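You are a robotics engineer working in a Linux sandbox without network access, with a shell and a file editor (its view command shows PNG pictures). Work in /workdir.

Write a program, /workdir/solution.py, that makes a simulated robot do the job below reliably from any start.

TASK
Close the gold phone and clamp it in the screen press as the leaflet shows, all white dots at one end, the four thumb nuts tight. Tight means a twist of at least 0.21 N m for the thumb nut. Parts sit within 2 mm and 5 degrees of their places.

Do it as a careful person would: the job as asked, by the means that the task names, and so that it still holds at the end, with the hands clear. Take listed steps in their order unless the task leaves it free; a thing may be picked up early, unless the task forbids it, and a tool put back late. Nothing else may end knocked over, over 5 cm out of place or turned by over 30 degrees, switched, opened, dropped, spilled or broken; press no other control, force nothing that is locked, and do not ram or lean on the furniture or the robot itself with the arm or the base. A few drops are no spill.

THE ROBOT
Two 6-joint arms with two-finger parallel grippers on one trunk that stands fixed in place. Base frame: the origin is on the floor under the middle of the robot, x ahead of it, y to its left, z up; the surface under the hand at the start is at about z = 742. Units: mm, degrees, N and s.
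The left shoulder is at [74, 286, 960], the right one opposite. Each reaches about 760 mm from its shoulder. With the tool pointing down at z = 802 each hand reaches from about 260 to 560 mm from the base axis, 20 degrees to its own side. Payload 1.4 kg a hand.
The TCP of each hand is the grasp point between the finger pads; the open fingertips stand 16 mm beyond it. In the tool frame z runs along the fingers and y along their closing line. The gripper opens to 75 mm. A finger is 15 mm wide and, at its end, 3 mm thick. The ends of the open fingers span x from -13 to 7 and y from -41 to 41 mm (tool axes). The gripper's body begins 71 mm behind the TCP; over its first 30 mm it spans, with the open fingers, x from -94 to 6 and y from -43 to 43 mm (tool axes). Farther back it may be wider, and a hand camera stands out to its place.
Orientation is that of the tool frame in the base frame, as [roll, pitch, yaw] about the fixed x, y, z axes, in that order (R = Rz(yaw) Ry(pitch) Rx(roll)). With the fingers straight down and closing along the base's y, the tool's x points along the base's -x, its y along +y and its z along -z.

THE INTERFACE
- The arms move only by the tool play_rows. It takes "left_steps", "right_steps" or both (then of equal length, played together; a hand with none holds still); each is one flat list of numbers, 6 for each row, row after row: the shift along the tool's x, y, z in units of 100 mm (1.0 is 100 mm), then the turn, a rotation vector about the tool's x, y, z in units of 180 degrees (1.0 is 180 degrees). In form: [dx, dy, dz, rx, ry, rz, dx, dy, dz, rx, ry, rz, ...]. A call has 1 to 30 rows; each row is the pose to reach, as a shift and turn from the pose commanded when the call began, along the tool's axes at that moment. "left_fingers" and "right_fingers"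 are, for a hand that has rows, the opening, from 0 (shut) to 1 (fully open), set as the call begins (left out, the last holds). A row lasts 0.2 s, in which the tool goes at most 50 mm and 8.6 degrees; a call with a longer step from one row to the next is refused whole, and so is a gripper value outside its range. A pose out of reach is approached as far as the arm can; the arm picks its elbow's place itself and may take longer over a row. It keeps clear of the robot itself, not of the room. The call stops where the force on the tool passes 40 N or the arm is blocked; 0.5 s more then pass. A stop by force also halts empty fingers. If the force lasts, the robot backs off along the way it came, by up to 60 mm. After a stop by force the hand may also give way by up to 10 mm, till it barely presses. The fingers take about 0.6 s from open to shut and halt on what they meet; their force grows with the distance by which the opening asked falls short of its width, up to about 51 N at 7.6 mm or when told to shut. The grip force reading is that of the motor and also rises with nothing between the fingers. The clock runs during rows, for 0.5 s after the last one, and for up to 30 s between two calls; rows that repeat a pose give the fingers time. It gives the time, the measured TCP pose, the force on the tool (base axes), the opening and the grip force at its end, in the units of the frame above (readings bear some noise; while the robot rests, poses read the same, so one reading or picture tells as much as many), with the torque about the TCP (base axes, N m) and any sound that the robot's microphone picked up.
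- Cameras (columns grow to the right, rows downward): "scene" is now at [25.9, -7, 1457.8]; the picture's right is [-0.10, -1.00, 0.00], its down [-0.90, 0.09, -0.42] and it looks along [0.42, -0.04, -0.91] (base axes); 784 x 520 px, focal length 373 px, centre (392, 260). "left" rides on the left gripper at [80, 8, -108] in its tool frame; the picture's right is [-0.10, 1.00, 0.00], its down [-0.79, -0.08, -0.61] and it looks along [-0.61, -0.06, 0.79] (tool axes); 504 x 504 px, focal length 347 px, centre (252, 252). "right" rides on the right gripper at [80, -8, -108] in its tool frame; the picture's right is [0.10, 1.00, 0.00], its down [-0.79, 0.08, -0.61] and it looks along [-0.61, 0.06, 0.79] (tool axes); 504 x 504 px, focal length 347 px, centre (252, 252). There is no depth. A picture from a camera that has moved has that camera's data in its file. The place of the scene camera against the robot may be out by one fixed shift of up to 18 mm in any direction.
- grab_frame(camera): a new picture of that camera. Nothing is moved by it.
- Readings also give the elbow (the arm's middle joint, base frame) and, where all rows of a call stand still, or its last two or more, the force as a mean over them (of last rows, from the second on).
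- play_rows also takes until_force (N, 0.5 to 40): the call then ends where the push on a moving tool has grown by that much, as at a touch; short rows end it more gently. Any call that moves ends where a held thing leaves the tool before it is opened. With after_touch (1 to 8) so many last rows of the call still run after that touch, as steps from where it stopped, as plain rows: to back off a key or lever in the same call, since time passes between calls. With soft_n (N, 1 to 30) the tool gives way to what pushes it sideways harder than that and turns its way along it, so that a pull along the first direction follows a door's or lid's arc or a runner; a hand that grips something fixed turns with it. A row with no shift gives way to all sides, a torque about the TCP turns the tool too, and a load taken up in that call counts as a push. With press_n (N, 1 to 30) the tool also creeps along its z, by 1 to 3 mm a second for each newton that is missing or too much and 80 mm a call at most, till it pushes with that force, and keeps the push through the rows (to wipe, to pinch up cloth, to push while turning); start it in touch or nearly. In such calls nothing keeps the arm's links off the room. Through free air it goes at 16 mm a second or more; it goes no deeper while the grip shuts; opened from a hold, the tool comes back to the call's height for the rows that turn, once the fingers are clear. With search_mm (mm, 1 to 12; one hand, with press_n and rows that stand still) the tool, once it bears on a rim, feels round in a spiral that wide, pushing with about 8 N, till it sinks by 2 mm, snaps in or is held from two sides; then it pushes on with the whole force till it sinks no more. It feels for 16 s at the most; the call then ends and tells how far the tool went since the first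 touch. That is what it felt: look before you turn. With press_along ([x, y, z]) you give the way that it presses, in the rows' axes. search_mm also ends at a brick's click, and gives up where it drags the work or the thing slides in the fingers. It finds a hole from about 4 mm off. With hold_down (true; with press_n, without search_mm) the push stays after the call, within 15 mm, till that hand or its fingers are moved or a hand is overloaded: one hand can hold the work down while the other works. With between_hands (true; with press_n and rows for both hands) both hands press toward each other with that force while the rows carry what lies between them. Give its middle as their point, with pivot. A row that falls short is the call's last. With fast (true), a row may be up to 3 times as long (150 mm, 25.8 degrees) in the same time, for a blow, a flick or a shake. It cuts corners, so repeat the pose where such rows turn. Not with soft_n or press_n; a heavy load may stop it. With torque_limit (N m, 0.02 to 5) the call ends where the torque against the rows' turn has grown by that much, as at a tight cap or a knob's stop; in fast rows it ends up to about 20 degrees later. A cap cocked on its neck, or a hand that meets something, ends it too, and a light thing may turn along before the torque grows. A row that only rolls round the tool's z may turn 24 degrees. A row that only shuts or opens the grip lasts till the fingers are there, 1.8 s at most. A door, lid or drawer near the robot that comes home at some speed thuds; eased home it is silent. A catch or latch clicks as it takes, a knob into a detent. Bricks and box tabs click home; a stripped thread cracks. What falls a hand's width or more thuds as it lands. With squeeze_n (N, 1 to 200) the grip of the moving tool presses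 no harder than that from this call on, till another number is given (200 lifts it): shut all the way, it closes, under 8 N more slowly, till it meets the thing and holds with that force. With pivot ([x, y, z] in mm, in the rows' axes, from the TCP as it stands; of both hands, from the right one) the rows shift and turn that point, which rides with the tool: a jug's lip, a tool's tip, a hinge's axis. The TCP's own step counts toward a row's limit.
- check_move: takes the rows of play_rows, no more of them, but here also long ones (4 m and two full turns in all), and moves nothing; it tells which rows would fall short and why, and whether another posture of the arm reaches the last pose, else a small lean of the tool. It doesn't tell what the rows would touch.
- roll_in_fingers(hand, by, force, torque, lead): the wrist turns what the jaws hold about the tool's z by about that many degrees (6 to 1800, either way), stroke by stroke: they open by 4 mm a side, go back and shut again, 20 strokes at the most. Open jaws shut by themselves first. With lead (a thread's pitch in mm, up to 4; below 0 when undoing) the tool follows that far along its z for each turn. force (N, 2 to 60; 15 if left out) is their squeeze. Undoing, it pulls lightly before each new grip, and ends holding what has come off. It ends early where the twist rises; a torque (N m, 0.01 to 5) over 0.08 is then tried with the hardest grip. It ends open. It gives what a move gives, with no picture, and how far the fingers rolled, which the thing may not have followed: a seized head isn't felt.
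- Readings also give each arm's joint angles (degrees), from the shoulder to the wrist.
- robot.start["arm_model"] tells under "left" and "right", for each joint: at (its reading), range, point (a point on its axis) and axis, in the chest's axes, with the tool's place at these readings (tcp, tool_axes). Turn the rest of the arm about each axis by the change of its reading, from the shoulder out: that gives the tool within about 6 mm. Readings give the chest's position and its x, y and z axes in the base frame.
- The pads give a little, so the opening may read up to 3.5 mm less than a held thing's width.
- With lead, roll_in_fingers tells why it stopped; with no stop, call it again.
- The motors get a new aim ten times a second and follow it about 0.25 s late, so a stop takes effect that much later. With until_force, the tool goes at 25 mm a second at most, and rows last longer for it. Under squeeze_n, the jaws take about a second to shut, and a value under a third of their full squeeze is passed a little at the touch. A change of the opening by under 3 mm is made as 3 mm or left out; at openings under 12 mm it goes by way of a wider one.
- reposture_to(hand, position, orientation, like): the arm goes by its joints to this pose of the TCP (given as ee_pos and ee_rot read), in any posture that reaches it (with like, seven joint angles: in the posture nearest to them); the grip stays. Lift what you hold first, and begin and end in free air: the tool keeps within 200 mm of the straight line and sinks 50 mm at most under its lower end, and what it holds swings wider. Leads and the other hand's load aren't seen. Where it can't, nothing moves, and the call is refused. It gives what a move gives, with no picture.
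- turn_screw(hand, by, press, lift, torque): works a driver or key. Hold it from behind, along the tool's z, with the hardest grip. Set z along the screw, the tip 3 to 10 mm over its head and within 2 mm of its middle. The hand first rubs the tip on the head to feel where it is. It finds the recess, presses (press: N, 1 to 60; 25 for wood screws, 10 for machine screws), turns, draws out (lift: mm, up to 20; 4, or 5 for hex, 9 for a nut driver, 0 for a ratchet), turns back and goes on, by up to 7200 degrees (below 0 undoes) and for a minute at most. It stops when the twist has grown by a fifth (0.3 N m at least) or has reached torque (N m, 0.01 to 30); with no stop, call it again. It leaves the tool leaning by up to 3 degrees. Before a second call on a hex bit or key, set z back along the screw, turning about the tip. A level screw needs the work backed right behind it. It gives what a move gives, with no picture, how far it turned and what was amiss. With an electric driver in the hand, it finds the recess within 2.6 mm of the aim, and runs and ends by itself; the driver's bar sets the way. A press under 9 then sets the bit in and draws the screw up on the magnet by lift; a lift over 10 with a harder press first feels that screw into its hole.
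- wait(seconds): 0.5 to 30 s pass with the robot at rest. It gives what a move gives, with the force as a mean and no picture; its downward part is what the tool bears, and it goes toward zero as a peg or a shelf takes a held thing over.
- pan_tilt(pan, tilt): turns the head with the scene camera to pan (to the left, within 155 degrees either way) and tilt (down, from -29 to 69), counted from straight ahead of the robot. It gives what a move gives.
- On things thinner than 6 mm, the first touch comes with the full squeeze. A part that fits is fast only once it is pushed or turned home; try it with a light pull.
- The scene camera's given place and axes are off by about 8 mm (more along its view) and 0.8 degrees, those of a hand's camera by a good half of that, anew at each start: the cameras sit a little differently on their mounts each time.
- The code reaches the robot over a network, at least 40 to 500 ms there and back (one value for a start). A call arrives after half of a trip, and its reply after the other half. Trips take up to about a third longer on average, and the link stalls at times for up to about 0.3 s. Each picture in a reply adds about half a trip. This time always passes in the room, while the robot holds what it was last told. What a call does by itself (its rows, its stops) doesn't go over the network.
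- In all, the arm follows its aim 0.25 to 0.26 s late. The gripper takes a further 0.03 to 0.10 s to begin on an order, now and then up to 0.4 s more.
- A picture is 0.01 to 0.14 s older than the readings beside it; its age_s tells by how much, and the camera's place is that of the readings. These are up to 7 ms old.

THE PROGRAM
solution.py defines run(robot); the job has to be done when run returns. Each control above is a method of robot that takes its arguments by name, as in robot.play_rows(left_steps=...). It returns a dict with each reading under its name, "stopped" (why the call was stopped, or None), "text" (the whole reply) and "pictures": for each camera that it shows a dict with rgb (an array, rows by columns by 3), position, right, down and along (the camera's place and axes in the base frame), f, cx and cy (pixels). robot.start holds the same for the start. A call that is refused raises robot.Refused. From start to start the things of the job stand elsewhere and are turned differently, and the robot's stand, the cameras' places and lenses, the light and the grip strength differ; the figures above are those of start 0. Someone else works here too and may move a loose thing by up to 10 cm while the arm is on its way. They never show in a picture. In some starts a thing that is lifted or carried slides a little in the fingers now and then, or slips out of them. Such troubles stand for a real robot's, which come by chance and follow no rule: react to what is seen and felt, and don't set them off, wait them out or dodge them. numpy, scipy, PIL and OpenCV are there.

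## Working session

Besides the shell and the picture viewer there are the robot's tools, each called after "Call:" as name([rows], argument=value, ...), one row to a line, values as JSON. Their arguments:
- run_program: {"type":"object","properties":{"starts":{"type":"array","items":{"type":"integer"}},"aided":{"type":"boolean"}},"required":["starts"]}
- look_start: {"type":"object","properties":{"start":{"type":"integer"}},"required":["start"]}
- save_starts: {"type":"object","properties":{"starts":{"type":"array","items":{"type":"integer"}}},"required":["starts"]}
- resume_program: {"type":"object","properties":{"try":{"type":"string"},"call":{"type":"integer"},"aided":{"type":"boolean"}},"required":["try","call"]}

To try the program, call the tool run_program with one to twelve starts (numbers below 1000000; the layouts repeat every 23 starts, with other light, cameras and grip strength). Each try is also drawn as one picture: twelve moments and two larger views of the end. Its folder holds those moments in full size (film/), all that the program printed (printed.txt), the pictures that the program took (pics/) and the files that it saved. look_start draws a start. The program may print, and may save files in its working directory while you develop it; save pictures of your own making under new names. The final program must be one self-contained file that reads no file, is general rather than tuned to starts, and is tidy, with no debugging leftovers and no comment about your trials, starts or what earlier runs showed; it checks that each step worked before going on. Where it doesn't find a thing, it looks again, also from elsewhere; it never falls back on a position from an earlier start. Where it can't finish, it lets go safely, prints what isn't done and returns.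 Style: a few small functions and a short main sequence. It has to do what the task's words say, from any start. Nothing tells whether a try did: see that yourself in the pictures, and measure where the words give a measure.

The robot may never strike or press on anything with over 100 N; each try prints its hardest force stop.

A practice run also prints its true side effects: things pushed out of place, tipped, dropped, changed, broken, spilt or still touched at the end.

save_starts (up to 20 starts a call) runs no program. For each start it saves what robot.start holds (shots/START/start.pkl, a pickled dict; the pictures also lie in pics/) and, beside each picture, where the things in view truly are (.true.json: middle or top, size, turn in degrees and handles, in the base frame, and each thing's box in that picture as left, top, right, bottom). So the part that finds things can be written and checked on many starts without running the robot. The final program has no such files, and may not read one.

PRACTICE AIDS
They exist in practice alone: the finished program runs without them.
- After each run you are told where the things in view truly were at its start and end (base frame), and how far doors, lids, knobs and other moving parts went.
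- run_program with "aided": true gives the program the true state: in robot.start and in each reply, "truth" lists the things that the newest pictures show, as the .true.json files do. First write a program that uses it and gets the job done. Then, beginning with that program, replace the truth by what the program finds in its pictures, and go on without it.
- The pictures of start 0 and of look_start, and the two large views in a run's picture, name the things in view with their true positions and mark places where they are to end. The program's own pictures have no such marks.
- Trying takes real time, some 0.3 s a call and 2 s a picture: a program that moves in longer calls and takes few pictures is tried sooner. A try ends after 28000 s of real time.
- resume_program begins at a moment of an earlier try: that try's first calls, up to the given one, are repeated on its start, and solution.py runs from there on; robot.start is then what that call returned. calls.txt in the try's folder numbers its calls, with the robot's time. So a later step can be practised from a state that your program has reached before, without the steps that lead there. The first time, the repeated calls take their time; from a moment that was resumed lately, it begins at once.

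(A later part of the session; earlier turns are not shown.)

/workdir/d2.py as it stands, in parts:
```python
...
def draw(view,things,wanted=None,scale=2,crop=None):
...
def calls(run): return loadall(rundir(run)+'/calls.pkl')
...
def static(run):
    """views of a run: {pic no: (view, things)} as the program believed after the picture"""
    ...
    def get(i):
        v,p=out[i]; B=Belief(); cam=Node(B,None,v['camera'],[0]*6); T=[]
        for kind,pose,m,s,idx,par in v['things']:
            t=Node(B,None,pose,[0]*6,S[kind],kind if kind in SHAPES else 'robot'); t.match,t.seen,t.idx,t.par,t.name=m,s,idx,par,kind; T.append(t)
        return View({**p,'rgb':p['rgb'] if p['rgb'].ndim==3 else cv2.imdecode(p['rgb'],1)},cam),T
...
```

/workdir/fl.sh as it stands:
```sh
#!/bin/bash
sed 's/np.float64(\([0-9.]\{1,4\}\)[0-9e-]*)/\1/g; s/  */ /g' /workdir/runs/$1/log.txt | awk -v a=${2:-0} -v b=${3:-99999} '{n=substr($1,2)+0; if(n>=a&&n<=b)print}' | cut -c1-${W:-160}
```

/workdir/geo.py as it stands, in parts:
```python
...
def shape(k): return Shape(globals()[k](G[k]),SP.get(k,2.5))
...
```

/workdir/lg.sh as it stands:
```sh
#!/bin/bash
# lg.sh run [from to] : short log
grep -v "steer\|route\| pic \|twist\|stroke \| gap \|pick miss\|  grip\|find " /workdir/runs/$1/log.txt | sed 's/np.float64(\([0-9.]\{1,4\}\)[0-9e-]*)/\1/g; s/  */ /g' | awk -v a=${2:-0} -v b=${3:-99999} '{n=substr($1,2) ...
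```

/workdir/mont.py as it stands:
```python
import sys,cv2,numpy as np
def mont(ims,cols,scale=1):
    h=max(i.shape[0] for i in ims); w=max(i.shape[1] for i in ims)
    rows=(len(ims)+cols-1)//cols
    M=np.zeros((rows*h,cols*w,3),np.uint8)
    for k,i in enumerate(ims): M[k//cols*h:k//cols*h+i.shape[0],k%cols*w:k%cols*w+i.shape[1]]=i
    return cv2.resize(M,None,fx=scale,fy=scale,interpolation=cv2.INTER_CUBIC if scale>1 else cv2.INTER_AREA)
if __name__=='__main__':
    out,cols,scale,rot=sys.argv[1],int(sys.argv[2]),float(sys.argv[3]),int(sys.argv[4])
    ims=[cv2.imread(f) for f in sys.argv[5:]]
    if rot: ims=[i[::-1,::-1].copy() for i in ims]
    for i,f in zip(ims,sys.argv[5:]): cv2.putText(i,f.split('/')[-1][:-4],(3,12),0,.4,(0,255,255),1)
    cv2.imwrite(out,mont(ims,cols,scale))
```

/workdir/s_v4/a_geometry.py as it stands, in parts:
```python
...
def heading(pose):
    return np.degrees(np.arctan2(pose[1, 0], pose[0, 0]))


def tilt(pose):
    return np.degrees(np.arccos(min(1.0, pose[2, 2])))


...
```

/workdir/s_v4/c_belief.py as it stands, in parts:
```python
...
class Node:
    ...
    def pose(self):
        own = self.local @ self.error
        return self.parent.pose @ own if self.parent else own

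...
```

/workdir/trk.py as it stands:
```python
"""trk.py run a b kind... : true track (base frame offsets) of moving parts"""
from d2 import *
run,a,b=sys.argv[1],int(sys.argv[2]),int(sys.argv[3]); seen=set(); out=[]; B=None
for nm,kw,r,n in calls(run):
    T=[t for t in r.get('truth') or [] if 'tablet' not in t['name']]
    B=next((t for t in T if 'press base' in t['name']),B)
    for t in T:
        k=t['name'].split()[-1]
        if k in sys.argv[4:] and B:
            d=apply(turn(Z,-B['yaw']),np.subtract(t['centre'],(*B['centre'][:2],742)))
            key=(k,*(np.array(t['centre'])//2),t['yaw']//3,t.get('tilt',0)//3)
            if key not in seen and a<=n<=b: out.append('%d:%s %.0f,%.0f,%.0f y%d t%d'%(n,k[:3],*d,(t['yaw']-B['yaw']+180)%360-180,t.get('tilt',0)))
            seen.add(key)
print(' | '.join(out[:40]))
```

View /workdir/pics/m.png

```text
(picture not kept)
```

```bash
cd /workdir && W=170 ./lg.sh 032_start52 125 545 | grep -v "vantage\|MARK" | head -70; python3 trk.py 032_start52 190 330 board phone;  python3 trk.py 032_start52 330 560 board phone
```

```text
[132 240s] found board [649.49 8.13 741.94] -150.19 0.60 0.89 1.17 7
[132 240s] push board right -7.26 9.20 0.00 [-24.05 20.26 -1.68] [-54.13 9.73 -0. ] -150.43 54.00 [ 32. 78. 33. 10. 15. -32.] -0.74
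[138 256s] TROUBLE the board has to be taken another way
[141 262s] push board left -6.76 8.51 0.00 [-24.04 20.34 -0.43] [-54.99 1.1 -0. ] -141.39 54.00 [-27. 82. 28. 18. 7. 72.] -0.65
[148 284s] second look [0.63] [0.62]
[160 308s] found board [621.18 10.66 742. ] -142.22 0.00 0.85 1.30 29
[160 308s] plan board right via off 10 az -0 lean 40 0.84 0.03 3.11 [ 27. 69. 40. 25. -6. -10.] [ 54. 39. 100. -6. 7. 5.]
[165 320s] swinging [-1.79 4.1 3.12 -0.56 -0.05 -0.07]
[173 331s] held [-0.27 0.26 0.25 0.12 0. 0.05] 0.69
[179 341s] second look [0.54, 0.83] [0.53, 0.83]
[181 345s] plan board left direct off 0 az -0 lean 0 0.01 0.03 0.04 [-29. 44. 83. 54. -2. -74.] [-21. 36. 91. 54. -1. 104.]
[195 371s] held [-0.42 -0.04 0.99 -0.01 0.28 0.37] 0.72
[197 380s] STOPPED stopped in row 27 (left hand): the held thing left the tool; the commanded pose is now the measured one
[197 380s] TROUBLE the left arm was stopped: stopped in row 27 (left hand): the held thing left the tool; the commanded pose is now the measured one
[204 392s] plan board left direct off 0 az 90 lean 8 0.01 0.03 0.04 [-16. 39. 85. 52. 0. 17.] [-16. 39. 84. 50. 1. 19.]
[213 412s] held [ 0.66 -0.57 1.39 1.11 0.13 -1.81] 0.83
[215 417s] TROUBLE the board has slipped out
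[222 429s] plan board left direct off -0 az 180 lean 0 0.01 0.03 0.04 [ -8. 41. 84. 58. -0. -65.] [ -9. 41. 82. 58. -2. -65.]
[235 452s] TROUBLE the board was not gripped
[238 456s] plan board left direct off -0 az 180 lean 0 0.21 0.03 0.24 [ -9. 41. 82. 60. 0. -65.] [ -9. 41. 81. 59. -1. -65.]
[247 473s] held [ 0.43 0.7 2.37 -0.93 0.3 -1.34] 0.74
[252 481s] second look [0.64, 0.85] [0.67, 0.85]
[266 500s] second look [0.61, 0.82] [0.63, 0.83]
[266 500s] misfit board [ 1.19 -2.01 5.19 1.3 1.16 0.25] 0.62
[268 503s] second look [0.63, 0.82] [0.65, 0.83]
[282 522s] second look [0.64, 0.84] [0.64, 0.84]
[282 522s] misfit board [ 0.99 -1.56 4.75 1.49 0.77 0.08] 0.64
[283 522s] second look [0.62, 0.83] [0.63, 0.83]
[297 543s] second look [0.64, 0.83] [0.64, 0.83]
[297 543s] misfit board [ 0.71 -1.4 4.77 1.76 0.54 -0.07] 0.64
[312 564s] misfit board [ 0.49 -1.36 4.64 1.81 0.48 0.1 ] 0.68
[312 564s] TROUBLE the board does not go down
[324 586s] second look [0.64, 0.82] [0.68, 0.79]
[326 590s] plan board left direct off 0 az -0 lean 0 0.01 0.03 0.24 [-23. 39. 92. 50. -1. -67.] [-21. 36. 91. 55. -1. 103.]
[335 609s] second look [0.53, 0.64] [0.68, 0.62]
[335 609s] held [-1.64 -1.77 2.38 -3.47 2.77 0.23] 0.68
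[338 619s] second look [0.57, 0.80] [0.60, 0.81]
[340 622s] second look [0.64, 0.89] [0.63, 0.89]
[352 638s] misfit board [ 0.7 -1.14 3.15 0.08 0.01 -0.19] 0.76
[363 653s] misfit board [ 0.59 -0.24 3.37 0.15 0.43 -0.21] 0.75
[378 673s] misfit board [ 0.59 -0.94 3.53 0.08 0.64 -0.1 ] 0.76
[393 693s] misfit board [ 0.85 -1.32 3.62 0.16 0.56 0.03] 0.75
[393 693s] TROUBLE the board does not go down
[397 703s] second look [0.59, 0.90] [0.59, 0.89]
[400 707s] second look [0.57, 0.81] [0.57, 0.81]
[402 711s] plan board left direct off 0 az -0 lean 0 0.01 0.03 0.44 [-33. 44. 83. 55. -1. -32.] [-21. 36. 91. 54. -2. 103.]
[407 719s] second look [0.61, 0.86] [0.70, 0.86]
[413 732s] second look [0.58, 0.82] [0.58, 0.82]
[413 732s] held [ 0.17 -0.76 0.56 0.43 0.53 0.25] 0.59
[416 740s] second look [0.53, 0.71] [0.53, 0.84]
[418 743s] second look [0.63, 0.92] [0.65, 0.93]
[437 770s] second look [0.63, 0.93] [0.63, 0.93]
[437 770s] misfit board [ 0.75 -1.07 3.2 0.77 0.79 0.01] 0.63
[452 790s] second look [0.62, 0.93] [0.62, 0.93]
[452 790s] misfit board [ 0.98 -1.22 3.59 1.03 0.7 -0.03] 0.63
[453 790s] second look [0.64, 0.94] [0.63, 0.94]
[467 811s] misfit board [ 0.99 -1.21 3.78 1.46 0.91 0.02] 0.65
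[482 832s] misfit board [ 0.94 -1.18 3.88 1.71 0.94 0.05] 0.66
[482 832s] TROUBLE the board does not go down
[486 841s] second look [0.57, 0.89] [0.57, 0.89]
[493 851s] second look [0.57, 0.83] [0.57, 0.83]
[495 855s] plan board left direct off 0 az 90 lean 0 0.01 0.03 0.24 [ -28. 31. 108. 43. -1. -102.] [-17. 46. 73. 63. -1. 18.]
[500 864s] second look [0.64, 0.75] [0.88, 0.76]
[503 874s] TROUBLE the board was not gripped
[506 879s] plan board left direct off 0 az 90 lean 0 0.01 0.03 0.44 [ -28. 28. 111. 41. -2. -102.] [-17. 46. 72. 63. -2. 17.]
[516 898s] held [ 0.56 -0.85 0.04 -0.28 -0.46 0.11] 0.68
[518 907s] TROUBLE the board has slipped out
[525 918s] found board [288.66 123.82 749.84] -179.21 28.91 0.85 1.29 53
[525 918s] plan board left direct off 2 az -0 lean 8 0.44 0.03 0.68 [-27. 51. 76. 73. 9. -25.] [-18. 37. 88. 59. 6. 107.]
[528 928s] TROUBLE the board is not where it was
196:boa -174,-30,31 y169 t0 | 197:boa -41,6,26 y4 t4 | 212:pho 0,0,24 y1 t0 | 212:boa -45,4,26 y1 t4 | 214:pho -0,-1,27 y2 t2 | 214:boa -45,2,29 y2 t3 | 228:boa -45,2,29 y2 t2 | 229:pho -0,-1,26 y2 t4 | 235:boa -45,4,32 y1 t28 | 237:boa -46,5,26 y1 t4 | 246:boa -46,9,26 y1 t5 | 248:pho -1,1,52 y0 t5 | 248:boa -46,9,56 y1 t5 | 249:pho 7,-11,57 y2 t3 | 249:boa -37,-4,59 y2 t3 | 251:pho 7,-11,30 y2 t2 | 251:boa -37,-4,31 y2 t3 | 253:pho 8,-13,30 y2 t2 | 253:boa -38,-5,30 y2 t2 | 254:pho 8,-13,29 y2 t2 | 254:boa -38,-5,30 y2 t3 | 258:boa -37,-6,30 y2 t3 | 273:pho 7,-12,29 y2 t3 | 274:boa -38,-5,29 y2 t3 | 276:boa -38,-5,29 y2 t2 | 285:pho 7,-14,29 y1 t2 | 287:pho 7,-14,29 y1 t3 | 314:pho 6,-13,55 y1 t2 | 314:boa -39,-5,58 y1 t2 | 315:pho -178,27,55 y170 t3 | 315:boa -135,10,56 y170 t2 | 316:pho -178,22,34 y170 t3 | 316:boa -135,5,35 y170 t2 | 318:pho -177,22,6 y170 t3 | 318:boa -135,5,7 y170 t2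 | 320:pho -177,22,5 y170 t2 | 321:pho -177,22,3 y170 t0 | 321:boa -135,4,6 y170 t2 | 325:boa -135,5,5 y170 t4
336:pho -178,24,32 y171 t0 | 336:boa -135,8,34 y171 t4 | 337:pho 4,-12,58 y1 t3 | 337:boa -40,-3,58 y1 t1 | 339:pho 6,-12,31 y1 t4 | 339:boa -40,-4,30 y1 t1 | 341:pho 7,-12,30 y1 t4 | 358:pho 6,-11,29 y1 t4 | 395:pho 6,-9,55 y1 t1 | 395:boa -39,-1,57 y1 t1 | 396:pho -200,37,31 y124 t3 | 396:boa -183,-4,35 y124 t4 | 397:pho -201,37,31 y124 t3 | 397:boa -182,-5,35 y124 t4 | 398:pho -202,36,5 y124 t2 | 398:boa -184,-6,9 y124 t4 | 399:pho -203,38,4 y124 t0 | 399:boa -185,-4,6 y124 t3 | 401:pho -203,38,3 y124 t0 | 401:boa -185,-4,5 y124 t5 | 412:boa -184,-3,5 y125 t4 | 414:pho -202,41,31 y125 t3 | 414:boa -184,-1,35 y125 t3 | 415:pho 3,-9,56 y1 t2 | 415:boa -42,-1,58 y1 t1 | 417:pho 7,-10,30 y1 t3 | 417:boa -38,-3,31 y1 t1 | 484:pho 7,-10,55 y1 t2 | 484:boa -38,-3,57 y1 t2 | 485:pho -182,78,31 y109 t1 | 485:boa -175,33,34 y109 t1 | 487:pho -182,77,7 y109 t3 | 487:boa -175,31,8 y109 t1 | 488:boa -177,31,7 y109 t1 | 494:pho -184,77,6 y109 t5 | 503:pho -185,81,3 y110 t0 | 503:boa -177,36,5 y110 t4 | 505:boa -176,38,5 y110 t4 | 515:pho -185,84,3 y110 t0 | 515:boa -176,39,5 y110 t4
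```

```bash
cd /workdir && W=200 ./fl.sh 032_start48 520 670 | grep -v "MARK\|steer\|find \| pic \|twist\|stroke" | tail -42; python3 trk.py 032_start48 300 800 nut; cat s/e_arm.py
```

```text
[559 858s] second look [0.21] [0.23]
[559 858s] misfit nut [-1.04 2.5 2.14 -0. -0.3 -0.29] 0.22
[559 858s] TROUBLE the nut does not go down
[561 861s] route 10.00 0.70 20.73 [20.73 34.44]
[563 865s] second look [0.24, 0.65] [0.23, 0.67]
[570 873s] second look [0.20, 0.62] [0.21, 0.61]
[572 876s] route 0.00 0.00 19.49 [24.7 26.86]
[576 881s] plan nut left direct off -0 az -165 lean 0 0.01 0.02 0.03 [ 9. 27. 112. 39. -1. 89.] [ 1. 54. 50. 74. -1. -100.]
[577 882s] vantage 0.04 280.00 0.00 100.00 0.00
[577 882s] route 0.00 0.00 20.58 [26.07 91.66]
[579 885s] route 0.00 0.00 24.16 [89.54 24.16]
[581 888s] second look [0.95, 0.62] [0.95, 0.62]
[583 892s] pick miss [ 0.48 -0.1 0.16 0.2 -0.07 0.21]
[584 893s] grip nut 28.00 26.90
[585 893s] held [ 0.72 -0.02 1.73 0.32 -0.05 0.19] 0.69
[586 895s] route 3.00 0.00 22.24 [35.97 32.5 ]
[589 903s] second look [0.59, 0.59] [0.58, 0.60]
[591 905s] second look [0.56, 0.67] [0.56, 0.67]
[611 928s] second look [0.58, 0.60] [0.57, 0.60]
[611 928s] misfit nut [ 0.62 0.11 0.13 0.75 -0.15 0.13] 0.59
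[614 931s] second look [0.85, 0.63] [0.85, 0.63]
[614 931s] misfit nut [ 0.6 0.24 0.14 0.49 -0.21 0.15] 0.86
[615 932s] route 0.00 0.00 17.64 [17.64 26.72]
[649 1013s] behind 0.44 0.77
[650 1015s] plan nut left direct off -7 az 150 lean 32 0.49 0.01 1.22 [-32. 72. 29. 45. 2. 6.] [ -5. 6. 130. 10. -3. -1.]
[651 1016s] vantage 0.77 320.00 36.00 100.00 0.00
[651 1016s] route 3.00 0.70 18.04 [18.04 87.09]
[653 1019s] route 3.00 1.90 24.75 [87.22 24.75]
[654 1022s] STOPPED stopped in row 5 (left hand): the arm was blocked (hand on something outside); the commanded pose is now the measured one
[654 1022s] TROUBLE the left arm was stopped: stopped in row 5 (left hand): the arm was blocked (hand on something outside); the commanded pose is now the measured one
[657 1026s] plan nut left direct off -7 az 150 lean 32 0.50 0.01 1.46 [-32. 73. 27. 46. 2. 7.] [ -5. 6. 130. 10. -3. -1.]
[658 1027s] vantage 0.76 320.00 36.00 100.00 0.00
[658 1027s] route 0.00 0.00 53.67 [53.67 87.09]
[660 1029s] route 3.00 1.90 24.75 [78.55 24.75]
[661 1032s] STOPPED stopped in row 5 (left hand): the arm was blocked (hand on something outside); the commanded pose is now the measured one
[661 1032s] TROUBLE the left arm was stopped: stopped in row 5 (left hand): the arm was blocked (hand on something outside); the commanded pose is now the measured one
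[664 1036s] plan nut left direct off -10 az 180 lean 40 0.51 0.01 1.59 [-36. 67. 43. 32. -18. -20.] [ -6. 4. 138. -4. -4. -1.]
[665 1037s] vantage 0.85 340.00 36.00 100.00 0.00
[665 1037s] route 0.00 0.00 53.15 [53.4 84.75]
[667 1039s] route 0.00 0.00 25.90 [76.63 25.9 ]
[668 1042s] STOPPED stopped in row 6 (left hand): the force on the tool passed its limit at 67 N (the readings are from after the stop); the commanded pose is now the measured one
[668 1042s] TROUBLE the left arm was stopped: stopped in row 6 (left hand): the force on the tool passed its limit at 67 N (the readings are from after the stop); the commanded pose is now the measure
311:nut 52,177,8 y-159 t0 | 313:nut 54,176,34 y-159 t0 | 314:nut 74,44,93 y-156 t1 | 315:nut 19,20,113 y-137 t0 | 316:nut 19,20,48 y-137 t0 | 338:nut 20,19,75 y-128 t1 | 339:nut 71,43,97 y-51 t1 | 341:nut 73,42,69 y-51 t1 | 343:nut 74,42,65 y-51 t1 | 344:nut 73,44,64 y-51 t1 | 348:nut 73,44,65 y-51 t1 | 351:nut 72,45,62 y-51 t1 | 352:nut 73,44,61 y-51 t1 | 353:nut 72,45,56 y-51 t0 | 365:nut 72,45,55 y91 t0 | 367:nut 72,45,54 y-134 t0 | 369:nut 72,45,54 y1 t0 | 371:nut 72,45,53 y136 t0 | 373:nut 72,45,52 y-90 t0 | 375:nut 72,45,51 y46 t0 | 377:nut 72,45,50 y-179 t0 | 379:nut 72,45,50 y-44 t0 | 381:nut 72,45,49 y91 t0 | 383:nut 72,45,49 y-23 t0 | 395:nut 165,-182,8 y91 t1 | 397:nut 165,-183,40 y91 t0 | 398:nut -74,-50,96 y96 t0 | 399:nut -55,-50,111 y114 t1 | 400:nut -55,-50,49 y114 t0 | 422:nut -56,-54,49 y99 t0 | 424:nut -55,-55,75 y99 t1 | 425:nut -70,-51,97 y52 t1 | 427:nut -74,-48,70 y52 t0 | 429:nut -73,-46,67 y52 t0 | 430:nut -73,-46,64 y52 t1 | 431:nut -73,-44,62 y52 t0 | 432:nut -73,-44,61 y52 t1 | 433:nut -73,-44,58 y52 t1 | 435:nut -73,-44,57 y51 t1 | 436:nut -72,-45,56 y51 t0


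# ---------------------------------------------------------------- arms

FRICTION = np.array([0.28, 1.0, 0.6, 0.7, 0.62, 0.5])
JOINT_SIGMAS = (1.0, 1.5, 2.0, 3.5, 3.5, 3.5)
SLACK = (0.6, 0.6, 0.6, 0.15, 0.15, 0.15)
PARKED = {"left": (35.0, -16.0, 104.0, 92.0, 0.0, 0.0), "right": (24.0, -22.0, 98.0, 92.0, 0.0, 0.0)}
STIFFNESS = np.array([24.4, 24.4, 24.4, 3.0, 3.0, 3.0])
IDLE = FRICTION * 0.3
ROUGHNESS = (0.12, 0.1, 0.2, 0.1, 0.06, 0.03)
HEED = np.array([1, 1, 0.5, 0.4, 0.4, 0.8])
FULL_OPENING, LEAST_BEND = 75.0, 18.0


def camera_pose(picture):
    u, _, v = np.linalg.svd(np.stack([picture["right"], picture["down"], picture["along"]], 1))
    return from_axes(u @ v, picture["position"])


class Arm:
    """One arm: its readings, its learnt errors and its basic moves."""

    def __init__(self, robot, side, room):
        self.robot, self.side, self.links, self.other = robot, side, [], None
        self.hold, self.weight, self.own_twist = np.eye(4), 0.0, 0.09
        joint_sigmas = [(0.3, 0.3, 0.3, *(0.1 + sigma * np.eye(3)[axis])) for axis, sigma in zip(AXES, JOINT_SIGMAS)]
        for sigma in ((6, 6, 6, 0.7, 0.7, 0.7), *joint_sigmas, SLACK):
            self.links.append(Node(room.belief, (self.links or [room])[-1], np.eye(4), sigma))
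        self.tool = self.links[-1]
        self.tool.shape = PALM
        self.fingers = [Node(room.belief, self.tool, np.eye(4), (0.1, 0.15, 0.1, 0.1, 0.1, 0.1), FINGERS[way])
                        for way in (1, -1)]
        self.read(robot.start)
        mount = inv(self.measured) @ camera_pose(robot.start["pictures"][side])
        self.camera = Node(room.belief, self.tool, mount, (3, 3, 5, 0.4, 0.4, 0.4))
        self.command, self.pictured = self.measured, self.joints

    def read(self, reply):
        axes = Rotation.from_euler("xyz", reply[self.side + "_ee_rot"], degrees=True).as_matrix()
        self.measured = from_axes(axes, reply[self.side + "_ee_pos"])
        self.joints = joints_for(self.side, self.measured)
        self.opening = reply[self.side + "_gripper_width"]
        self.twist = reply[self.side + "_torque"][2] - self.own_twist
        for link, step in zip(self.links, self.steps(self.joints)):
            link.local = step
        for node, way in zip(self.fingers, (1, -1)):
            node.local = shift(y=way * self.opening / 2)

    @property
    def aim(self):
        return joints_for(self.side, self.command)

    @property
    def offsets(self):
        return np.array([to_twist(link.error)[3 + axis] for link, axis in zip(self.links[1:], AXES)])

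    def steps(self, joints):
        """The steps from link to link. Near full stretch, the errors of the joints cost some reach."""
        stretch = 1 / np.sin(np.radians(np.maximum(joints[..., 2], LEAST_BEND) / 2))
        return link_steps(self.side, joints, FOREARM - 0.0073 * (stretch * self.offsets[1:4].sum()) ** 2)

    def frames(self, joints):
        """Where the links truly are at these joint readings."""
        return chained(step @ link.error for step, link in zip(self.steps(joints), self.links))

    def solve(self, poses, rounds=6):
        """The joint readings at which the tool is truly at these poses."""
        nominal, offsets = poses, self.offsets
        for _ in range(rounds):
            joints = joints_for(self.side, nominal, LEAST_BEND + offsets[2])
            nominal = tool_pose(self.side, joints) @ inv(self.frames(joints - offsets)[-1]) @ poses
        return joints_for(self.side, nominal, LEAST_BEND + offsets[2]) - offsets

    def rest(self):
        self.read(self.robot.wait(seconds=0.5))

    def play(self, path, **options):
        """Plays joint angles as rows. Tells why it stopped early, if it did."""
        poses = tool_pose(self.side, np.clip(path, JOINT_LOW - 3, JOINT_HIGH + 2))
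        for first in range(0, len(poses), 30):
            part = poses[first:first + 30]
            rows = np.array([to_twist(step) for step in inv(self.command) @ part]) / np.repeat((100, 180), 3)
            reply = self.robot.play_rows(**{self.side + "_steps": rows.ravel().tolist()}, **options)
            self.read(reply)
            self.command = part[-1]
            if reply["stopped"] or "out of reach" in reply["text"]:
                self.other.read(reply)
                self.command, self.other.command = self.measured, self.other.measured
                return reply["stopped"] or "out of reach"
        return None

    def spaced(self, waypoints, pace, swing=7.5):
        """Fills in joint angles so that the tool goes at most `pace` mm and `swing` degrees a row."""
        path = []
        for a, b in zip(waypoints, waypoints[1:]):
            poses = tool_pose(self.side, np.linspace(a, b, 5))
            steps = 4 * np.array([to_twist(step) for step in inv(poses[:-1]) @ poses[1:]])
            count = int(max(norm(steps[:, :3], axis=1).max() / pace, norm(steps[:, 3:], axis=1).max() / swing)) + 1
            path += list(np.linspace(a, b, count + 1)[1:])

    def follow(self, waypoints, pace=35.0, swing=7.5, **options):
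        """Moves through joint angles, aiming ahead of each joint by most of what its friction holds it back."""
        path = self.spaced([self.joints, *waypoints], pace, swing)
        ahead = path + self.sag() + 0.7 * FRICTION * np.clip(np.diff([self.joints, *path], axis=0) / 0.1, -1, 1)
        fast = swing > 8
        rows = self.spaced([self.aim, *ahead], *((140, 25.5) if fast else (48, 8.4)))
        stop = self.play([self.aim, *rows] if "squeeze_n" in options else rows, fast=fast, **options)
        if stop and "torque" not in stop:
            raise Trouble(f"the {self.side} arm was stopped: {stop}")
        return not stop

    def miss(self, pose):
        """Shift and turn, in the room's axes, from where the tool truly is to a pose."""
        tool = self.tool.pose
        return np.r_[pose[:3, 3] - tool[:3, 3], to_twist(pose @ inv(tool))[3:]]

    def lever(self):
        """The tool's shift and turn for a degree of each joint."""
        return 10 * np.array([self.miss(pose) for pose in self.frames(self.joints + 0.1 * np.eye(6))[-1]]).T

    def sag(self):
        """How far the aim has to lead the joints to bear the weight in the hand."""
        return self.weight * self.lever()[2] / STIFFNESS

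    def ease(self, joints):
        stop = self.play(joints + np.outer((0.55, 0.2, 0), self.aim - joints))
        if stop:
            raise Trouble(f"the {self.side} arm was stopped: {stop}")

    def correction(self, miss):
        """Joint changes that make up for a miss with as few joints as will do, since each one sticks and slips."""
        used = combinations(*[(0, 1)] * 6).T
        levers, wanted = self.lever() * HEED[:, None] * used[:, None], (miss * HEED)[:, None]
        changes = np.linalg.solve(levers.swapaxes(1, 2) @ levers + 0.2 * np.eye(6), levers.swapaxes(1, 2) @ wanted)
        cost = ((levers @ changes - wanted) ** 2 + 0.2 * changes ** 2).sum((1, 2)) + used @ ROUGHNESS
        return changes[cost.argmin(), :, 0]

    def steer(self, pose, beside, above, tries=10):
        """Goes straight to a pose and corrects the aim until the readings agree, within these margins."""
        if norm(self.miss(pose) * (1, 1, 1, 3, 3, 3)) > 7:
            self.follow([self.solve(pose)], pace=5)
        for _ in range(tries):
            miss = self.miss(pose)
            dev_log("    steer", miss)  #DEV
            if norm(np.delete(miss * HEED, Z)) < beside and abs(miss[Z]) < above:
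                return
            change, lag = self.correction(np.clip(miss, -4, 4)), self.aim - self.joints - self.sag()
            way = np.sign(change.round(6))
            lag = np.where(way, way * np.maximum(way * lag, 0.6 * FRICTION) + 0.8 * change, np.clip(lag, -IDLE, IDLE))
            self.ease(self.joints + self.sag() + np.clip(lag, -FRICTION - 1.2, FRICTION + 1.2))

    def fingers_to(self, opening, squeeze=200.0):
        return {self.side + "_fingers": min(1.0, opening / FULL_OPENING), "squeeze_n": squeeze}

    def grip(self, opening, squeeze=200.0):
        self.play([self.aim], **self.fingers_to(opening, squeeze))
```

```bash
cd /workdir && grep " pic " runs/032_start48/log.txt | awk '{n=substr($1,2)+0; if(n>=645&&n<=672)print}' | cut -c1-190; python3 - <<'E'
from d2 import *
for nm,kw,r,n in calls('032_start48'):
    if 650<=n<=657 or 666<=n<=669:
        print(n,nm,len(kw.get('left_steps',[]))//6,r.get('left_ee_pos'),r.get('left_ee_rot'),r.get('left_wrist_force'),r.get('left_joint angles'),r.get('left_elbow'),(r.get('stopped') or '')[:60])
    if n in (5,6,7,8,9) and r.get('truth'):
        print([(t['name'],np.round(t['centre']).tolist()) for t in r['truth'] if 'nut' in t['name'] or 'base' in t['name']])
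E
ls runs/032_start48/ runs/032_start48/film
```

```text
[649 1013s]   pic 132 mat:0.62/6 robot:0.88/37 robot:0.80/31 plate:0.94/55 nut:0.91/41 nut:0.77/55
[653 1019s]   pic 133 mat:0.22/11 robot:0.95/52 robot:0.81/52 nut:0.95/73
[660 1029s]   pic 134 mat:0.06/10 robot:0.96/52 robot:0.81/52 nut:0.94/73
[667 1039s]   pic 135 mat:0.05/12 robot:0.95/52 robot:0.82/52 nut:0.93/75
[('screen press base', [473.0, 276.0, 770.0]), ('thumb nut', [576.0, 123.0, 749.0]), ('thumb nut', [516.0, 97.0, 749.0]), ('thumb nut', [592.0, -22.0, 747.0]), ('thumb nut', [240.0, 351.0, 749.0])]
[('screen press base', [473.0, 276.0, 770.0]), ('thumb nut', [576.0, 123.0, 749.0]), ('thumb nut', [516.0, 97.0, 749.0]), ('thumb nut', [592.0, -22.0, 747.0]), ('thumb nut', [240.0, 351.0, 749.0])]
[('screen press base', [473.0, 276.0, 770.0]), ('thumb nut', [576.0, 123.0, 749.0]), ('thumb nut', [516.0, 97.0, 749.0]), ('thumb nut', [592.0, -22.0, 747.0]), ('thumb nut', [240.0, 351.0, 749.0])]
[('screen press base', [473.0, 276.0, 770.0]), ('thumb nut', [576.0, 123.0, 749.0]), ('thumb nut', [516.0, 97.0, 749.0]), ('thumb nut', [592.0, -22.0, 747.0]), ('thumb nut', [240.0, 351.0, 749.0])]
[('screen press base', [473.0, 276.0, 770.0]), ('thumb nut', [576.0, 123.0, 749.0]), ('thumb nut', [516.0, 97.0, 749.0]), ('thumb nut', [592.0, -22.0, 747.0]), ('thumb nut', [240.0, 351.0, 749.0])]
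650 play_rows 5 [556.6, 272.0, 833.2] [178.8, 9.6, 171.9] [0.6, -0.4, -1.9] [3.8, 59.9, 0.0, 47.2, 63.2, 90.5, -4.3] [308.0, 284.0, 1092.1] 
651 play_rows 1 [556.8, 271.6, 833.3] [178.8, 9.6, 171.8] [1.4, 0.2, -1.7] [3.8, 59.9, 0.0, 47.2, 63.2, 90.5, -4.3] [307.9, 283.0, 1091.9] 
652 play_rows 13 [538.3, 14.6, 850.0] [176.9, 37.6, 136.4] [-2.4, 1.3, -0.6] [30.1, 44.8, 0.0, 77.5, 20.2, 84.8, -10.7] [237.9, 196.8, 1147.1] 
653 grab_frame 0 None None None None None 
654 play_rows 5 [555.2, -1.1, 828.8] [179.5, 26.0, 139.1] [3.2, -1.3, 0.6] [30.9, 66.6, 0.0, 37.4, 50.3, 86.2, -9.0] [285.1, 165.1, 1065.0] stopped in row 5 (left hand): the arm was blocked (hand on s
655 wait 0 [559.9, -3.3, 830.1] [179.2, 27.2, 139.1] [0.8, -0.2, 0.5] [30.9, 66.6, 0.0, 37.4, 49.1, 86.2, -9.0] [285.1, 165.1, 1065.0] 
656 play_rows 5 [562.0, -4.1, 835.0] [178.9, 27.7, 139.0] [-7.3, 5.1, -1.9] [30.9, 66.6, 0.0, 36.4, 49.5, 86.4, -9.0] [285.1, 165.1, 1065.0] 
657 play_rows 3 [564.3, -4.1, 842.4] [178.4, 28.7, 138.9] [5.3, -3.5, 0.1] [30.8, 65.3, 0.0, 37.6, 48.6, 86.7, -9.0] [282.9, 167.0, 1070.3] 
666 play_rows 9 [535.8, -15.6, 849.0] [177.8, 40.6, 157.0] [1.1, -0.8, 0.9] [35.8, 46.9, 0.0, 75.3, 18.3, 100.5, 9.9] [232.0, 175.8, 1140.9] 
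667 grab_frame 0 None None None None None 
668 play_rows 9 [542.0, -13.7, 833.8] [174.5, 35.9, 161.1] [2.9, -1.4, 0.2] [36.4, 54.2, 0.0, 63.0, 29.6, 105.5, 14.7] [247.9, 160.9, 1114.0] stopped in row 6 (left hand): the force on the tool passed i
669 wait 0 [547.8, -17.7, 836.8] [175.2, 37.7, 161.6] [0.0, 0.6, 0.7] [36.4, 54.2, 0.0, 63.0, 27.7, 105.5, 14.7] [247.9, 160.9, 1114.0] 
runs/032_start48/:
calls.pkl
calls.txt
film
film.png
log.txt
mark_110.pkl
mark_137.pkl
mark_178.pkl
mark_194.pkl
mark_252.pkl
mark_273.pkl
mark_28.pkl
mark_301.pkl
mark_317.pkl
mark_359.pkl
mark_385.pkl
mark_401.pkl
mark_440.pkl
mark_471.pkl
mark_476.pkl
mark_501.pkl
mark_511.pkl
mark_559.pkl
mark_58.pkl
mark_614.pkl
mark_650.pkl
mark_654.pkl
mark_661.pkl
mark_668.pkl
mark_675.pkl
mark_682.pkl
mark_689.pkl
mark_696.pkl
mark_703.pkl
mark_710.pkl
mark_717.pkl
mark_724.pkl
mark_731.pkl
mark_754.pkl
mark_765.pkl
mark_769.pkl
pics
printed.txt
solution.py
views.pkl

runs/032_start48/film:
00_0s.png
01_54s.png
02_89s.png
03_142s.png
04_220s.png
05_344s.png
06_469s.png
07_620s.png
08_758s.png
09_881s.png
10_1032s.png
11_1200s.png
```

```bash
cd /workdir && python3 - <<'E'
from d2 import *
g=static('032_start48'); ims=[]
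for i in (133,135):
    v,T=g(i); ims.append(draw(v,T,scale=1.0))
    m=[t for t in T if t.name=='mat'][0]; print(m.pose[:3,3],heading(m.pose),tilt(m.pose))
for i in (0,1,5,9,30,60,100):
    if i in g.keys:
        v,T=g(i); m=[t for t in T if t.name=='mat'][0]; print(i,m.pose[:3,3],heading(m.pose),tilt(m.pose))
im=cv2.imread('runs/032_start48/film/10_1032s.png'); print(im.shape); im=cv2.resize(im,None,fx=504/im.shape[0],fy=504/im.shape[0])
cv2.imwrite('pics/m.png',np.hstack(ims+[im]))
E
```

```text
[498.61 221.68 742.03] 44.6783048947636 0.06064555430006854
[498.6  221.68 742.03] 44.67863911029623 0.0607973554630035
1 [499.68 222.89 742.  ] 44.20440167072631 0.016522874727148786
5 [498.91 222.07 742.01] 44.410306125658806 0.04380918101487322
9 [498.16 221.93 742.03] 44.577838633335006 0.05100706065357781
30 [498.07 221.92 742.03] 44.727454871726614 0.04815126925861276
60 [497.95 221.93 742.03] 44.7420670419972 0.04266481588104975
100 [498.02 221.56 742.03] 44.703815812449506 0.04802840986910956
(400, 640, 3)
```

View /workdir/pics/m.png

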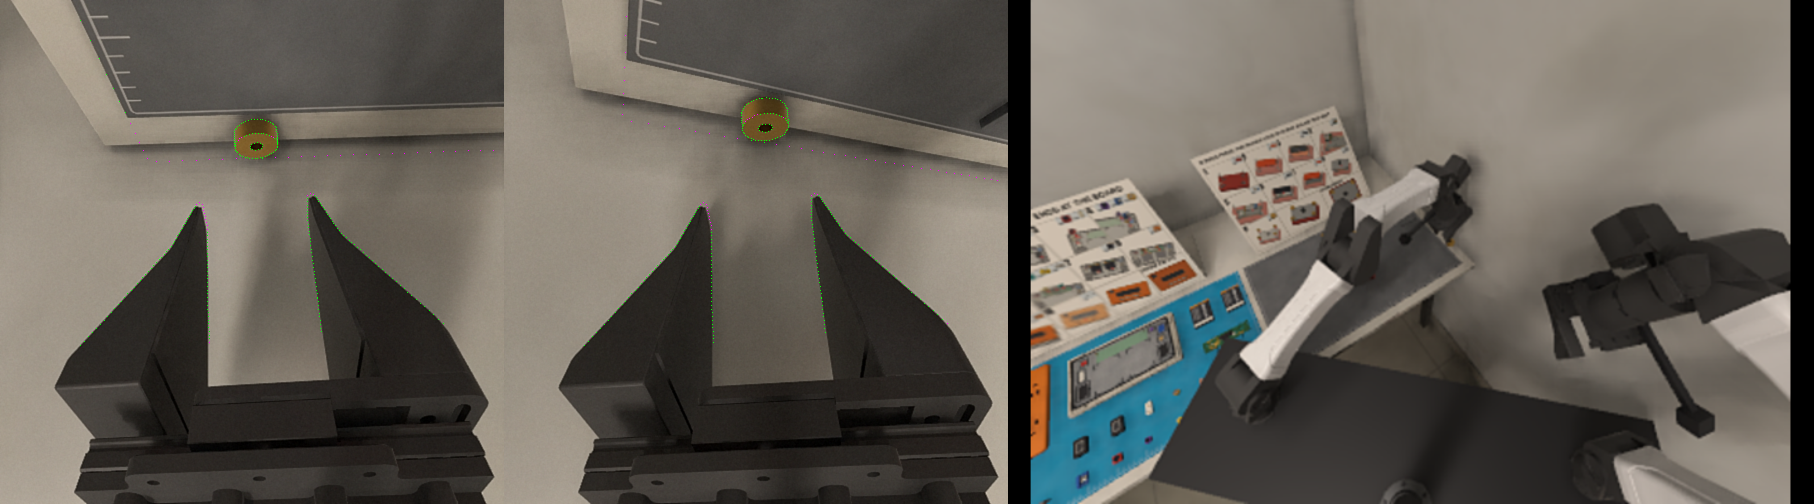

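```bash
cd /workdir && ls -d runs/*start2 runs/*start25 runs/*start48; cat d2.py | head -60; cat s/a_geometry.py | sed -n 60,119p; cat devhead.py | head -120
```

```text
runs/022_start2
runs/027_start2
runs/031_start25
runs/032_start48
import json,pickle,glob,time,sys,os
from mont import mont
for _f in sorted(glob.glob('/workdir/s/[a-y]_*.py')): exec(compile(open(_f).read(),_f,'exec'))
np.set_printoptions(precision=2,suppress=True,linewidth=200)
def campose(p):
    U,_,V=np.linalg.svd(np.stack([p['right'],p['down'],p['along']],1)); return from_axes(U@V,p['position'])
def draw(view,things,wanted=None,scale=2,crop=None):
    im=cv2.resize(view.rgb[:,:,::-1].astype(np.uint8),None,fx=scale,fy=scale,interpolation=cv2.INTER_CUBIC)
    E=Edges(view,things,wanted or [t for t in things if len(t.shape.samples)],1,3)
    if len(E.owner):
      off,q=E.nearest(np.zeros(len(E.owner)),1)
      for p,o,qq in zip((E.pixels+.5)*scale,off,q):
        cv2.circle(im,(int(p[0]),int(p[1])),0 if scale<3 else 1,(0,255,0) if abs(o)<1.3 and qq>.5 else (255,0,255),-1)
    if crop: im=im[int(crop[2]*scale):int(crop[3]*scale),int(crop[0]*scale):int(crop[1]*scale)].copy()
    return im
def truth_of(things):
    return [(t['name'].split()[-1],shift(*t['centre'][:2],t['foot_top_z'][0])@turn(Z,t['yaw'])) for t in things if 'tablet' not in t['name'] and t['name'].split()[-1] in SHAPES]
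def loadall(f):
    out=[]
    with open(f,'rb') as h:
        while True:
            try: out.append(pickle.load(h))
            except Exception: return out
def rundir(run): return sorted(glob.glob(f'/workdir/runs/{run}*'))[0] if not os.path.isdir(f'/workdir/runs/{run}') else f'/workdir/runs/{run}'
def calls(run): return loadall(rundir(run)+'/calls.pkl')
def dev_log(*a): print(*['%.2f'%x if isinstance(x,float) else x for x in a])
def dev_view(*a): pass
def dev_mark(*a): pass
exec('def dev_find'+open('/workdir/devhead.py').read().split('def dev_find')[1])
def static(run):
    """views of a run: {pic no: (view, things)} as the program believed after the picture"""
    C={c[3]:c for c in calls(run)}; out={}
    S=dict(SHAPES,palm=PALM,deck=DECK,**{'f1':FINGERS[1],'f-1':FINGERS[-1]})
    for v in loadall(rundir(run)+'/views.pkl'):
        k=v['call']
        while C[k][0]!='grab_frame': k-=1
        out[v['pic']]=(v,list(C[k][2]['pictures'].values())[0])
    def get(i):
        v,p=out[i]; B=Belief(); cam=Node(B,None,v['camera'],[0]*6); T=[]
        for kind,pose,m,s,idx,par in v['things']:
            t=Node(B,None,pose,[0]*6,S[kind],kind if kind in SHAPES else 'robot'); t.match,t.seen,t.idx,t.par,t.name=m,s,idx,par,kind; T.append(t)
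        return View({**p,'rgb':p['rgb'] if p['rgb'].ndim==3 else cv2.imdecode(p['rgb'],1)},cam),T
    get.keys=list(out); get.raw=out
    return get
def meas(r,side): return from_axes(Rotation.from_euler('xyz',r[side+'_ee_rot'],degrees=True).as_matrix(),r[side+'_ee_pos'])
def chain(run,side):
    C=calls(run); cmd=meas(C[0][2],side); out=[]; q=joints_for(side,cmd)
    for name,kw,r,n in C[1:]:
        if name=='play_rows' and side+'_steps' in kw:
            rows=np.reshape(kw[side+'_steps'],(-1,6))*np.repeat((100,180),3)
            P=np.array([cmd]+[cmd@from_twist(x) for x in rows]); cmd=P[-1]
            if 'now the measured' in r['text']: cmd=meas(r,side)
            out.append(dict(n=n,Q=joints_for(side,P),q0=q,q=joints_for(side,meas(r,side)),r=r,kw=kw)); q=out[-1]['q']
        elif 'now the measured' in r.get('text',''): cmd=meas(r,side)
    return out
def torques(side,q,r):
    L=list(itertools.accumulate(link_steps(side,q),np.matmul)); p=L[-1][:3,3]
    F,M=np.array(r[side+'_wrist_force']),np.array(r[side+'_torque'])
    return np.array([L[k+1][:3,AXES[k]]@(M+np.cross(p-L[k+1][:3,3],F)/1000) for k in range(6)])
def fineq(r,side='left'):
    return from_axes(cv2.Rodrigues(np.radians(twist[3:]))[0], twist[:3])


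def heading(pose):
    return np.degrees(np.arctan2(pose[1, 0], pose[0, 0]))


def tilt(pose):
    return np.degrees(np.arccos(min(1.0, pose[2, 2])))


def bearing_of(side, points):
    x, y, _ = np.moveaxis(points - np.array(SHOULDER[side]), -1, 0)
    return np.degrees(np.arctan2(y, x))


def levelled(pose, height):
    return shift(*pose[:2, 3], height) @ turn(Z, heading(pose))


def combinations(*choices):
    return np.array(list(itertools.product(*choices)), float).T


# ---------------------------------------------------------------- arm kinematics

SHOULDER = {"left": (60.0, 300.0, 960.0), "right": (60.0, -300.0, 960.0)}
CRANK, UPPER_ARM, FOREARM, WRIST, TOOL = 20.0, 264.0, 252.24, 74.0, (44.0, 0.0, 166.3)
AXES = (Z, Y, Y, Y, X, Z)
JOINT_LOW = np.array([-135.0, -80.0, 20.0, -70.0, -84.0, -115.0])
JOINT_HIGH = np.array([135.0, 112.0, 155.0, 98.0, 84.0, 115.0])


def link_steps(side, joints, forearm=FOREARM):
    """The steps from frame to frame: shoulder, six joints, tool."""
    offsets = ((0, 0, 0), (CRANK, 0, 0), (0, 0, UPPER_ARM), (0, 0, forearm), (0, 0, WRIST), (0, 0, 0))
    moving = [shift(*offsets[k]) @ turn(AXES[k], joints[..., k]) for k in range(6)]
    return [shift(*SHOULDER[side]), *moving, shift(*TOOL)]


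def chained(steps):
    return list(itertools.accumulate(steps, np.matmul))


def tool_pose(side, joints):
    return chained(link_steps(side, joints))[-1]


def joints_for(side, pose, least_bend=0.0):
    """Joint angles for a tool pose; where the arm is too short, it points at it."""
    x, y, z = np.moveaxis(pose[..., :3, 3] - pose[..., :3, :3] @ TOOL - SHOULDER[side], -1, 0)
    bearing = np.arctan2(y, x)
    hand = turn(Z, -np.degrees(bearing)) @ pose
    pitch = np.arctan2(hand[..., 0, 2], hand[..., 2, 2]) % (2 * np.pi)
    out, up = np.hypot(x, y) - CRANK - WRIST * np.sin(pitch), z - WRIST * np.cos(pitch)
    bend = np.arccos(np.clip((out ** 2 + up ** 2 - UPPER_ARM ** 2 - FOREARM ** 2) / (2 * UPPER_ARM * FOREARM), -1, 1))
    bend = np.maximum(bend, np.radians(least_bend))
    rise = np.arctan2(out, up) - np.arctan2(FOREARM * np.sin(bend), UPPER_ARM + FOREARM * np.cos(bend))
    swing, roll = -np.arcsin(np.clip(hand[..., 1, 2], -1, 1)), np.arctan2(hand[..., 1, 0], hand[..., 1, 1])
    return np.degrees(np.stack([bearing, rise, bend, pitch - rise - bend, swing, roll], -1))


import pickle as _pk, time as _tm, os as _os
np.set_printoptions(precision=2, suppress=True, linewidth=200)
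_DEV = dict(calls=0, pics=0, t=0.0, truth=None)
def _fmt(a):
    if isinstance(a, (float, np.floating)): return '%.2f' % a
    return str(a)
def dev_log(*a):
    with open('log.txt', 'a') as f: f.write('[%d %.0fs] ' % (_DEV['calls'], _DEV['t']) + ' '.join(_fmt(x) for x in a) + '\n')
def dev_view(bench, view):
    dev_log('  pic', _DEV['pics'], ' '.join('%s:%.2f/%.0f' % (t.kind[:5], t.match, t.seen) for t in bench.scenery() if t.seen > 5 and (t.kind != 'robot' or t.parent is view.camera.parent)))
    with open('views.pkl', 'ab') as f:
        _pk.dump(dict(call=_DEV['calls'], pic=_DEV['pics'], camera=view.camera.pose, things=[(t.kind if t.kind != 'robot' else {id(PALM): 'palm', id(DECK): 'deck', id(FINGERS[1]): 'f1', id(FINGERS[-1]): 'f-1'}[id(t.shape)], t.pose, t.match, t.seen, bench.belief.nodes.index(t), t.parent and bench.belief.nodes.index(t.parent)) for t in bench.scenery()]), f)
def dev_state(bench):
    N = bench.belief.nodes
    return dict(cov=bench.belief.cov.astype(np.float64), nodes=[(n.parent and N.index(n.parent), n.local, n.error) for n in N], arms=[{k: v for k, v in a.__dict__.items() if isinstance(v, (np.ndarray, float, int))} for a in bench.arms], dev=dict(_DEV), wound=[n.wound for n in N])
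def dev_load(bench, s):
    N = bench.belief.nodes
    bench.belief.cov = s['cov'].copy()
    for n, (p, l, e) in zip(N, s['nodes']): n.parent, n.local, n.error = (None if p is None else N[p]), l, e
    for n, w in zip(N, s.get('wound', [])): n.wound = w
    for a, d in zip(bench.arms, s['arms']): a.__dict__.update(d)
    _DEV.update(s['dev'])
def dev_mark(bench, name):
    dev_log('MARK', name)
    _pk.dump(dev_state(bench), open('mark_%d.pkl' % _DEV['calls'], 'wb'))
class DevRobot:
    def __init__(s, robot):
        s._r, s.start, s.Refused = robot, robot.start, robot.Refused
        if robot.start.get('time_s'):
            s.start = {**_pk.load(open('/workdir/shots/0/start.pkl', 'rb')), 'time_s': 1}
        with open('calls.pkl', 'ab') as f: _pk.dump(('start', {}, dict(robot.start), 0), f)
    def __getattr__(s, name):
        def call(**kw):
            if _os.path.exists('/workdir/STOP') or _os.path.exists('STOP') or _DEV['t'] > float(open('/workdir/limit.txt').read()): raise RuntimeError('dev cut-off')
            r = getattr(s._r, name)(**kw)
            _DEV['calls'] += 1; _DEV['t'] = r.get('time_s', _DEV['t']); _DEV['pics'] += name == 'grab_frame'
            s.last = r
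            d = dict(r); d['pictures'] = {k: {**p, 'rgb': cv2.imencode('.png', p['rgb'], [cv2.IMWRITE_PNG_COMPRESSION, 1])[1]} for k, p in r.get('pictures', {}).items()}
            with open('calls.pkl', 'ab') as f: _pk.dump((name, kw, d, _DEV['calls']), f)
            if r.get('stopped'): dev_log('STOPPED', r['stopped'])
            for line in r.get('text', '').split('\n'):
                if 'heard' in line or 'out of reach' in line: dev_log('TEXT', line[:300])
            return r
        return call

def dev_resume(bench, steps):
    if not bench.robot.start.get('time_s'): return False
    path, skip = open('/workdir/resume.txt').read().split()
    dev_load(bench, _pk.load(open(path, 'rb')))
    del steps[:len(steps) - _DEV['left'] + int(skip)]
    for part in bench.parts:
        if any(part.parent is arm.tool for arm in bench.arms): recover(bench, part)
    return True

def dev_truth(robot, nut):
    A = robot.last.get('truth') or []
    T = [t for t in A if t['name'] == 'thumb nut']
    if not T: return ''
    t = min(T, key=lambda t: norm(nut.pose[:2, 3] - t['centre'][:2]))
    return 'true yaw %d z %d %s' % (t['yaw'], t['centre'][2], t['foot_top_z']) + ''.join(' plate %s %d %s' % (p['centre'][:2], p['yaw'], p['foot_top_z']) for p in A if p['name'] == 'press plate')


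def dev_fault(bench, arm, part):
    start = int(_os.getcwd().split('start')[-1]); key = 'fault%d' % bench.parts.index(part)
    plan = eval(open('/workdir/faults.txt').read()).get(start, '')
    if part.kind not in plan or _DEV.get(key): return
    _DEV[key] = 1; rng = np.random.default_rng([start, bench.parts.index(part)])
    off = rng.uniform(-35, 35, 2) + (bench.base.pose[:2, 3] - part.pose[:2, 3]) * 0.3
    arm.follow([arm.solve(shift(z=15) @ arm.tool.pose), arm.solve(shift(*off, 20) @ arm.tool.pose @ turn(Z, rng.uniform(-20, 20)))])
    arm.grip(75); arm.rest(); dev_log('FAULT', part.kind, off)


def dev_find(bench, part, belief, match, likeness):
    s = belief[1][bench.belief.nodes.index(part)]; p = s['local'] @ s['error']
    if match > 0.5: dev_log('  find', part.kind, p[:3, 3], heading(p), tilt(p), match, s['seen'], likeness)
```

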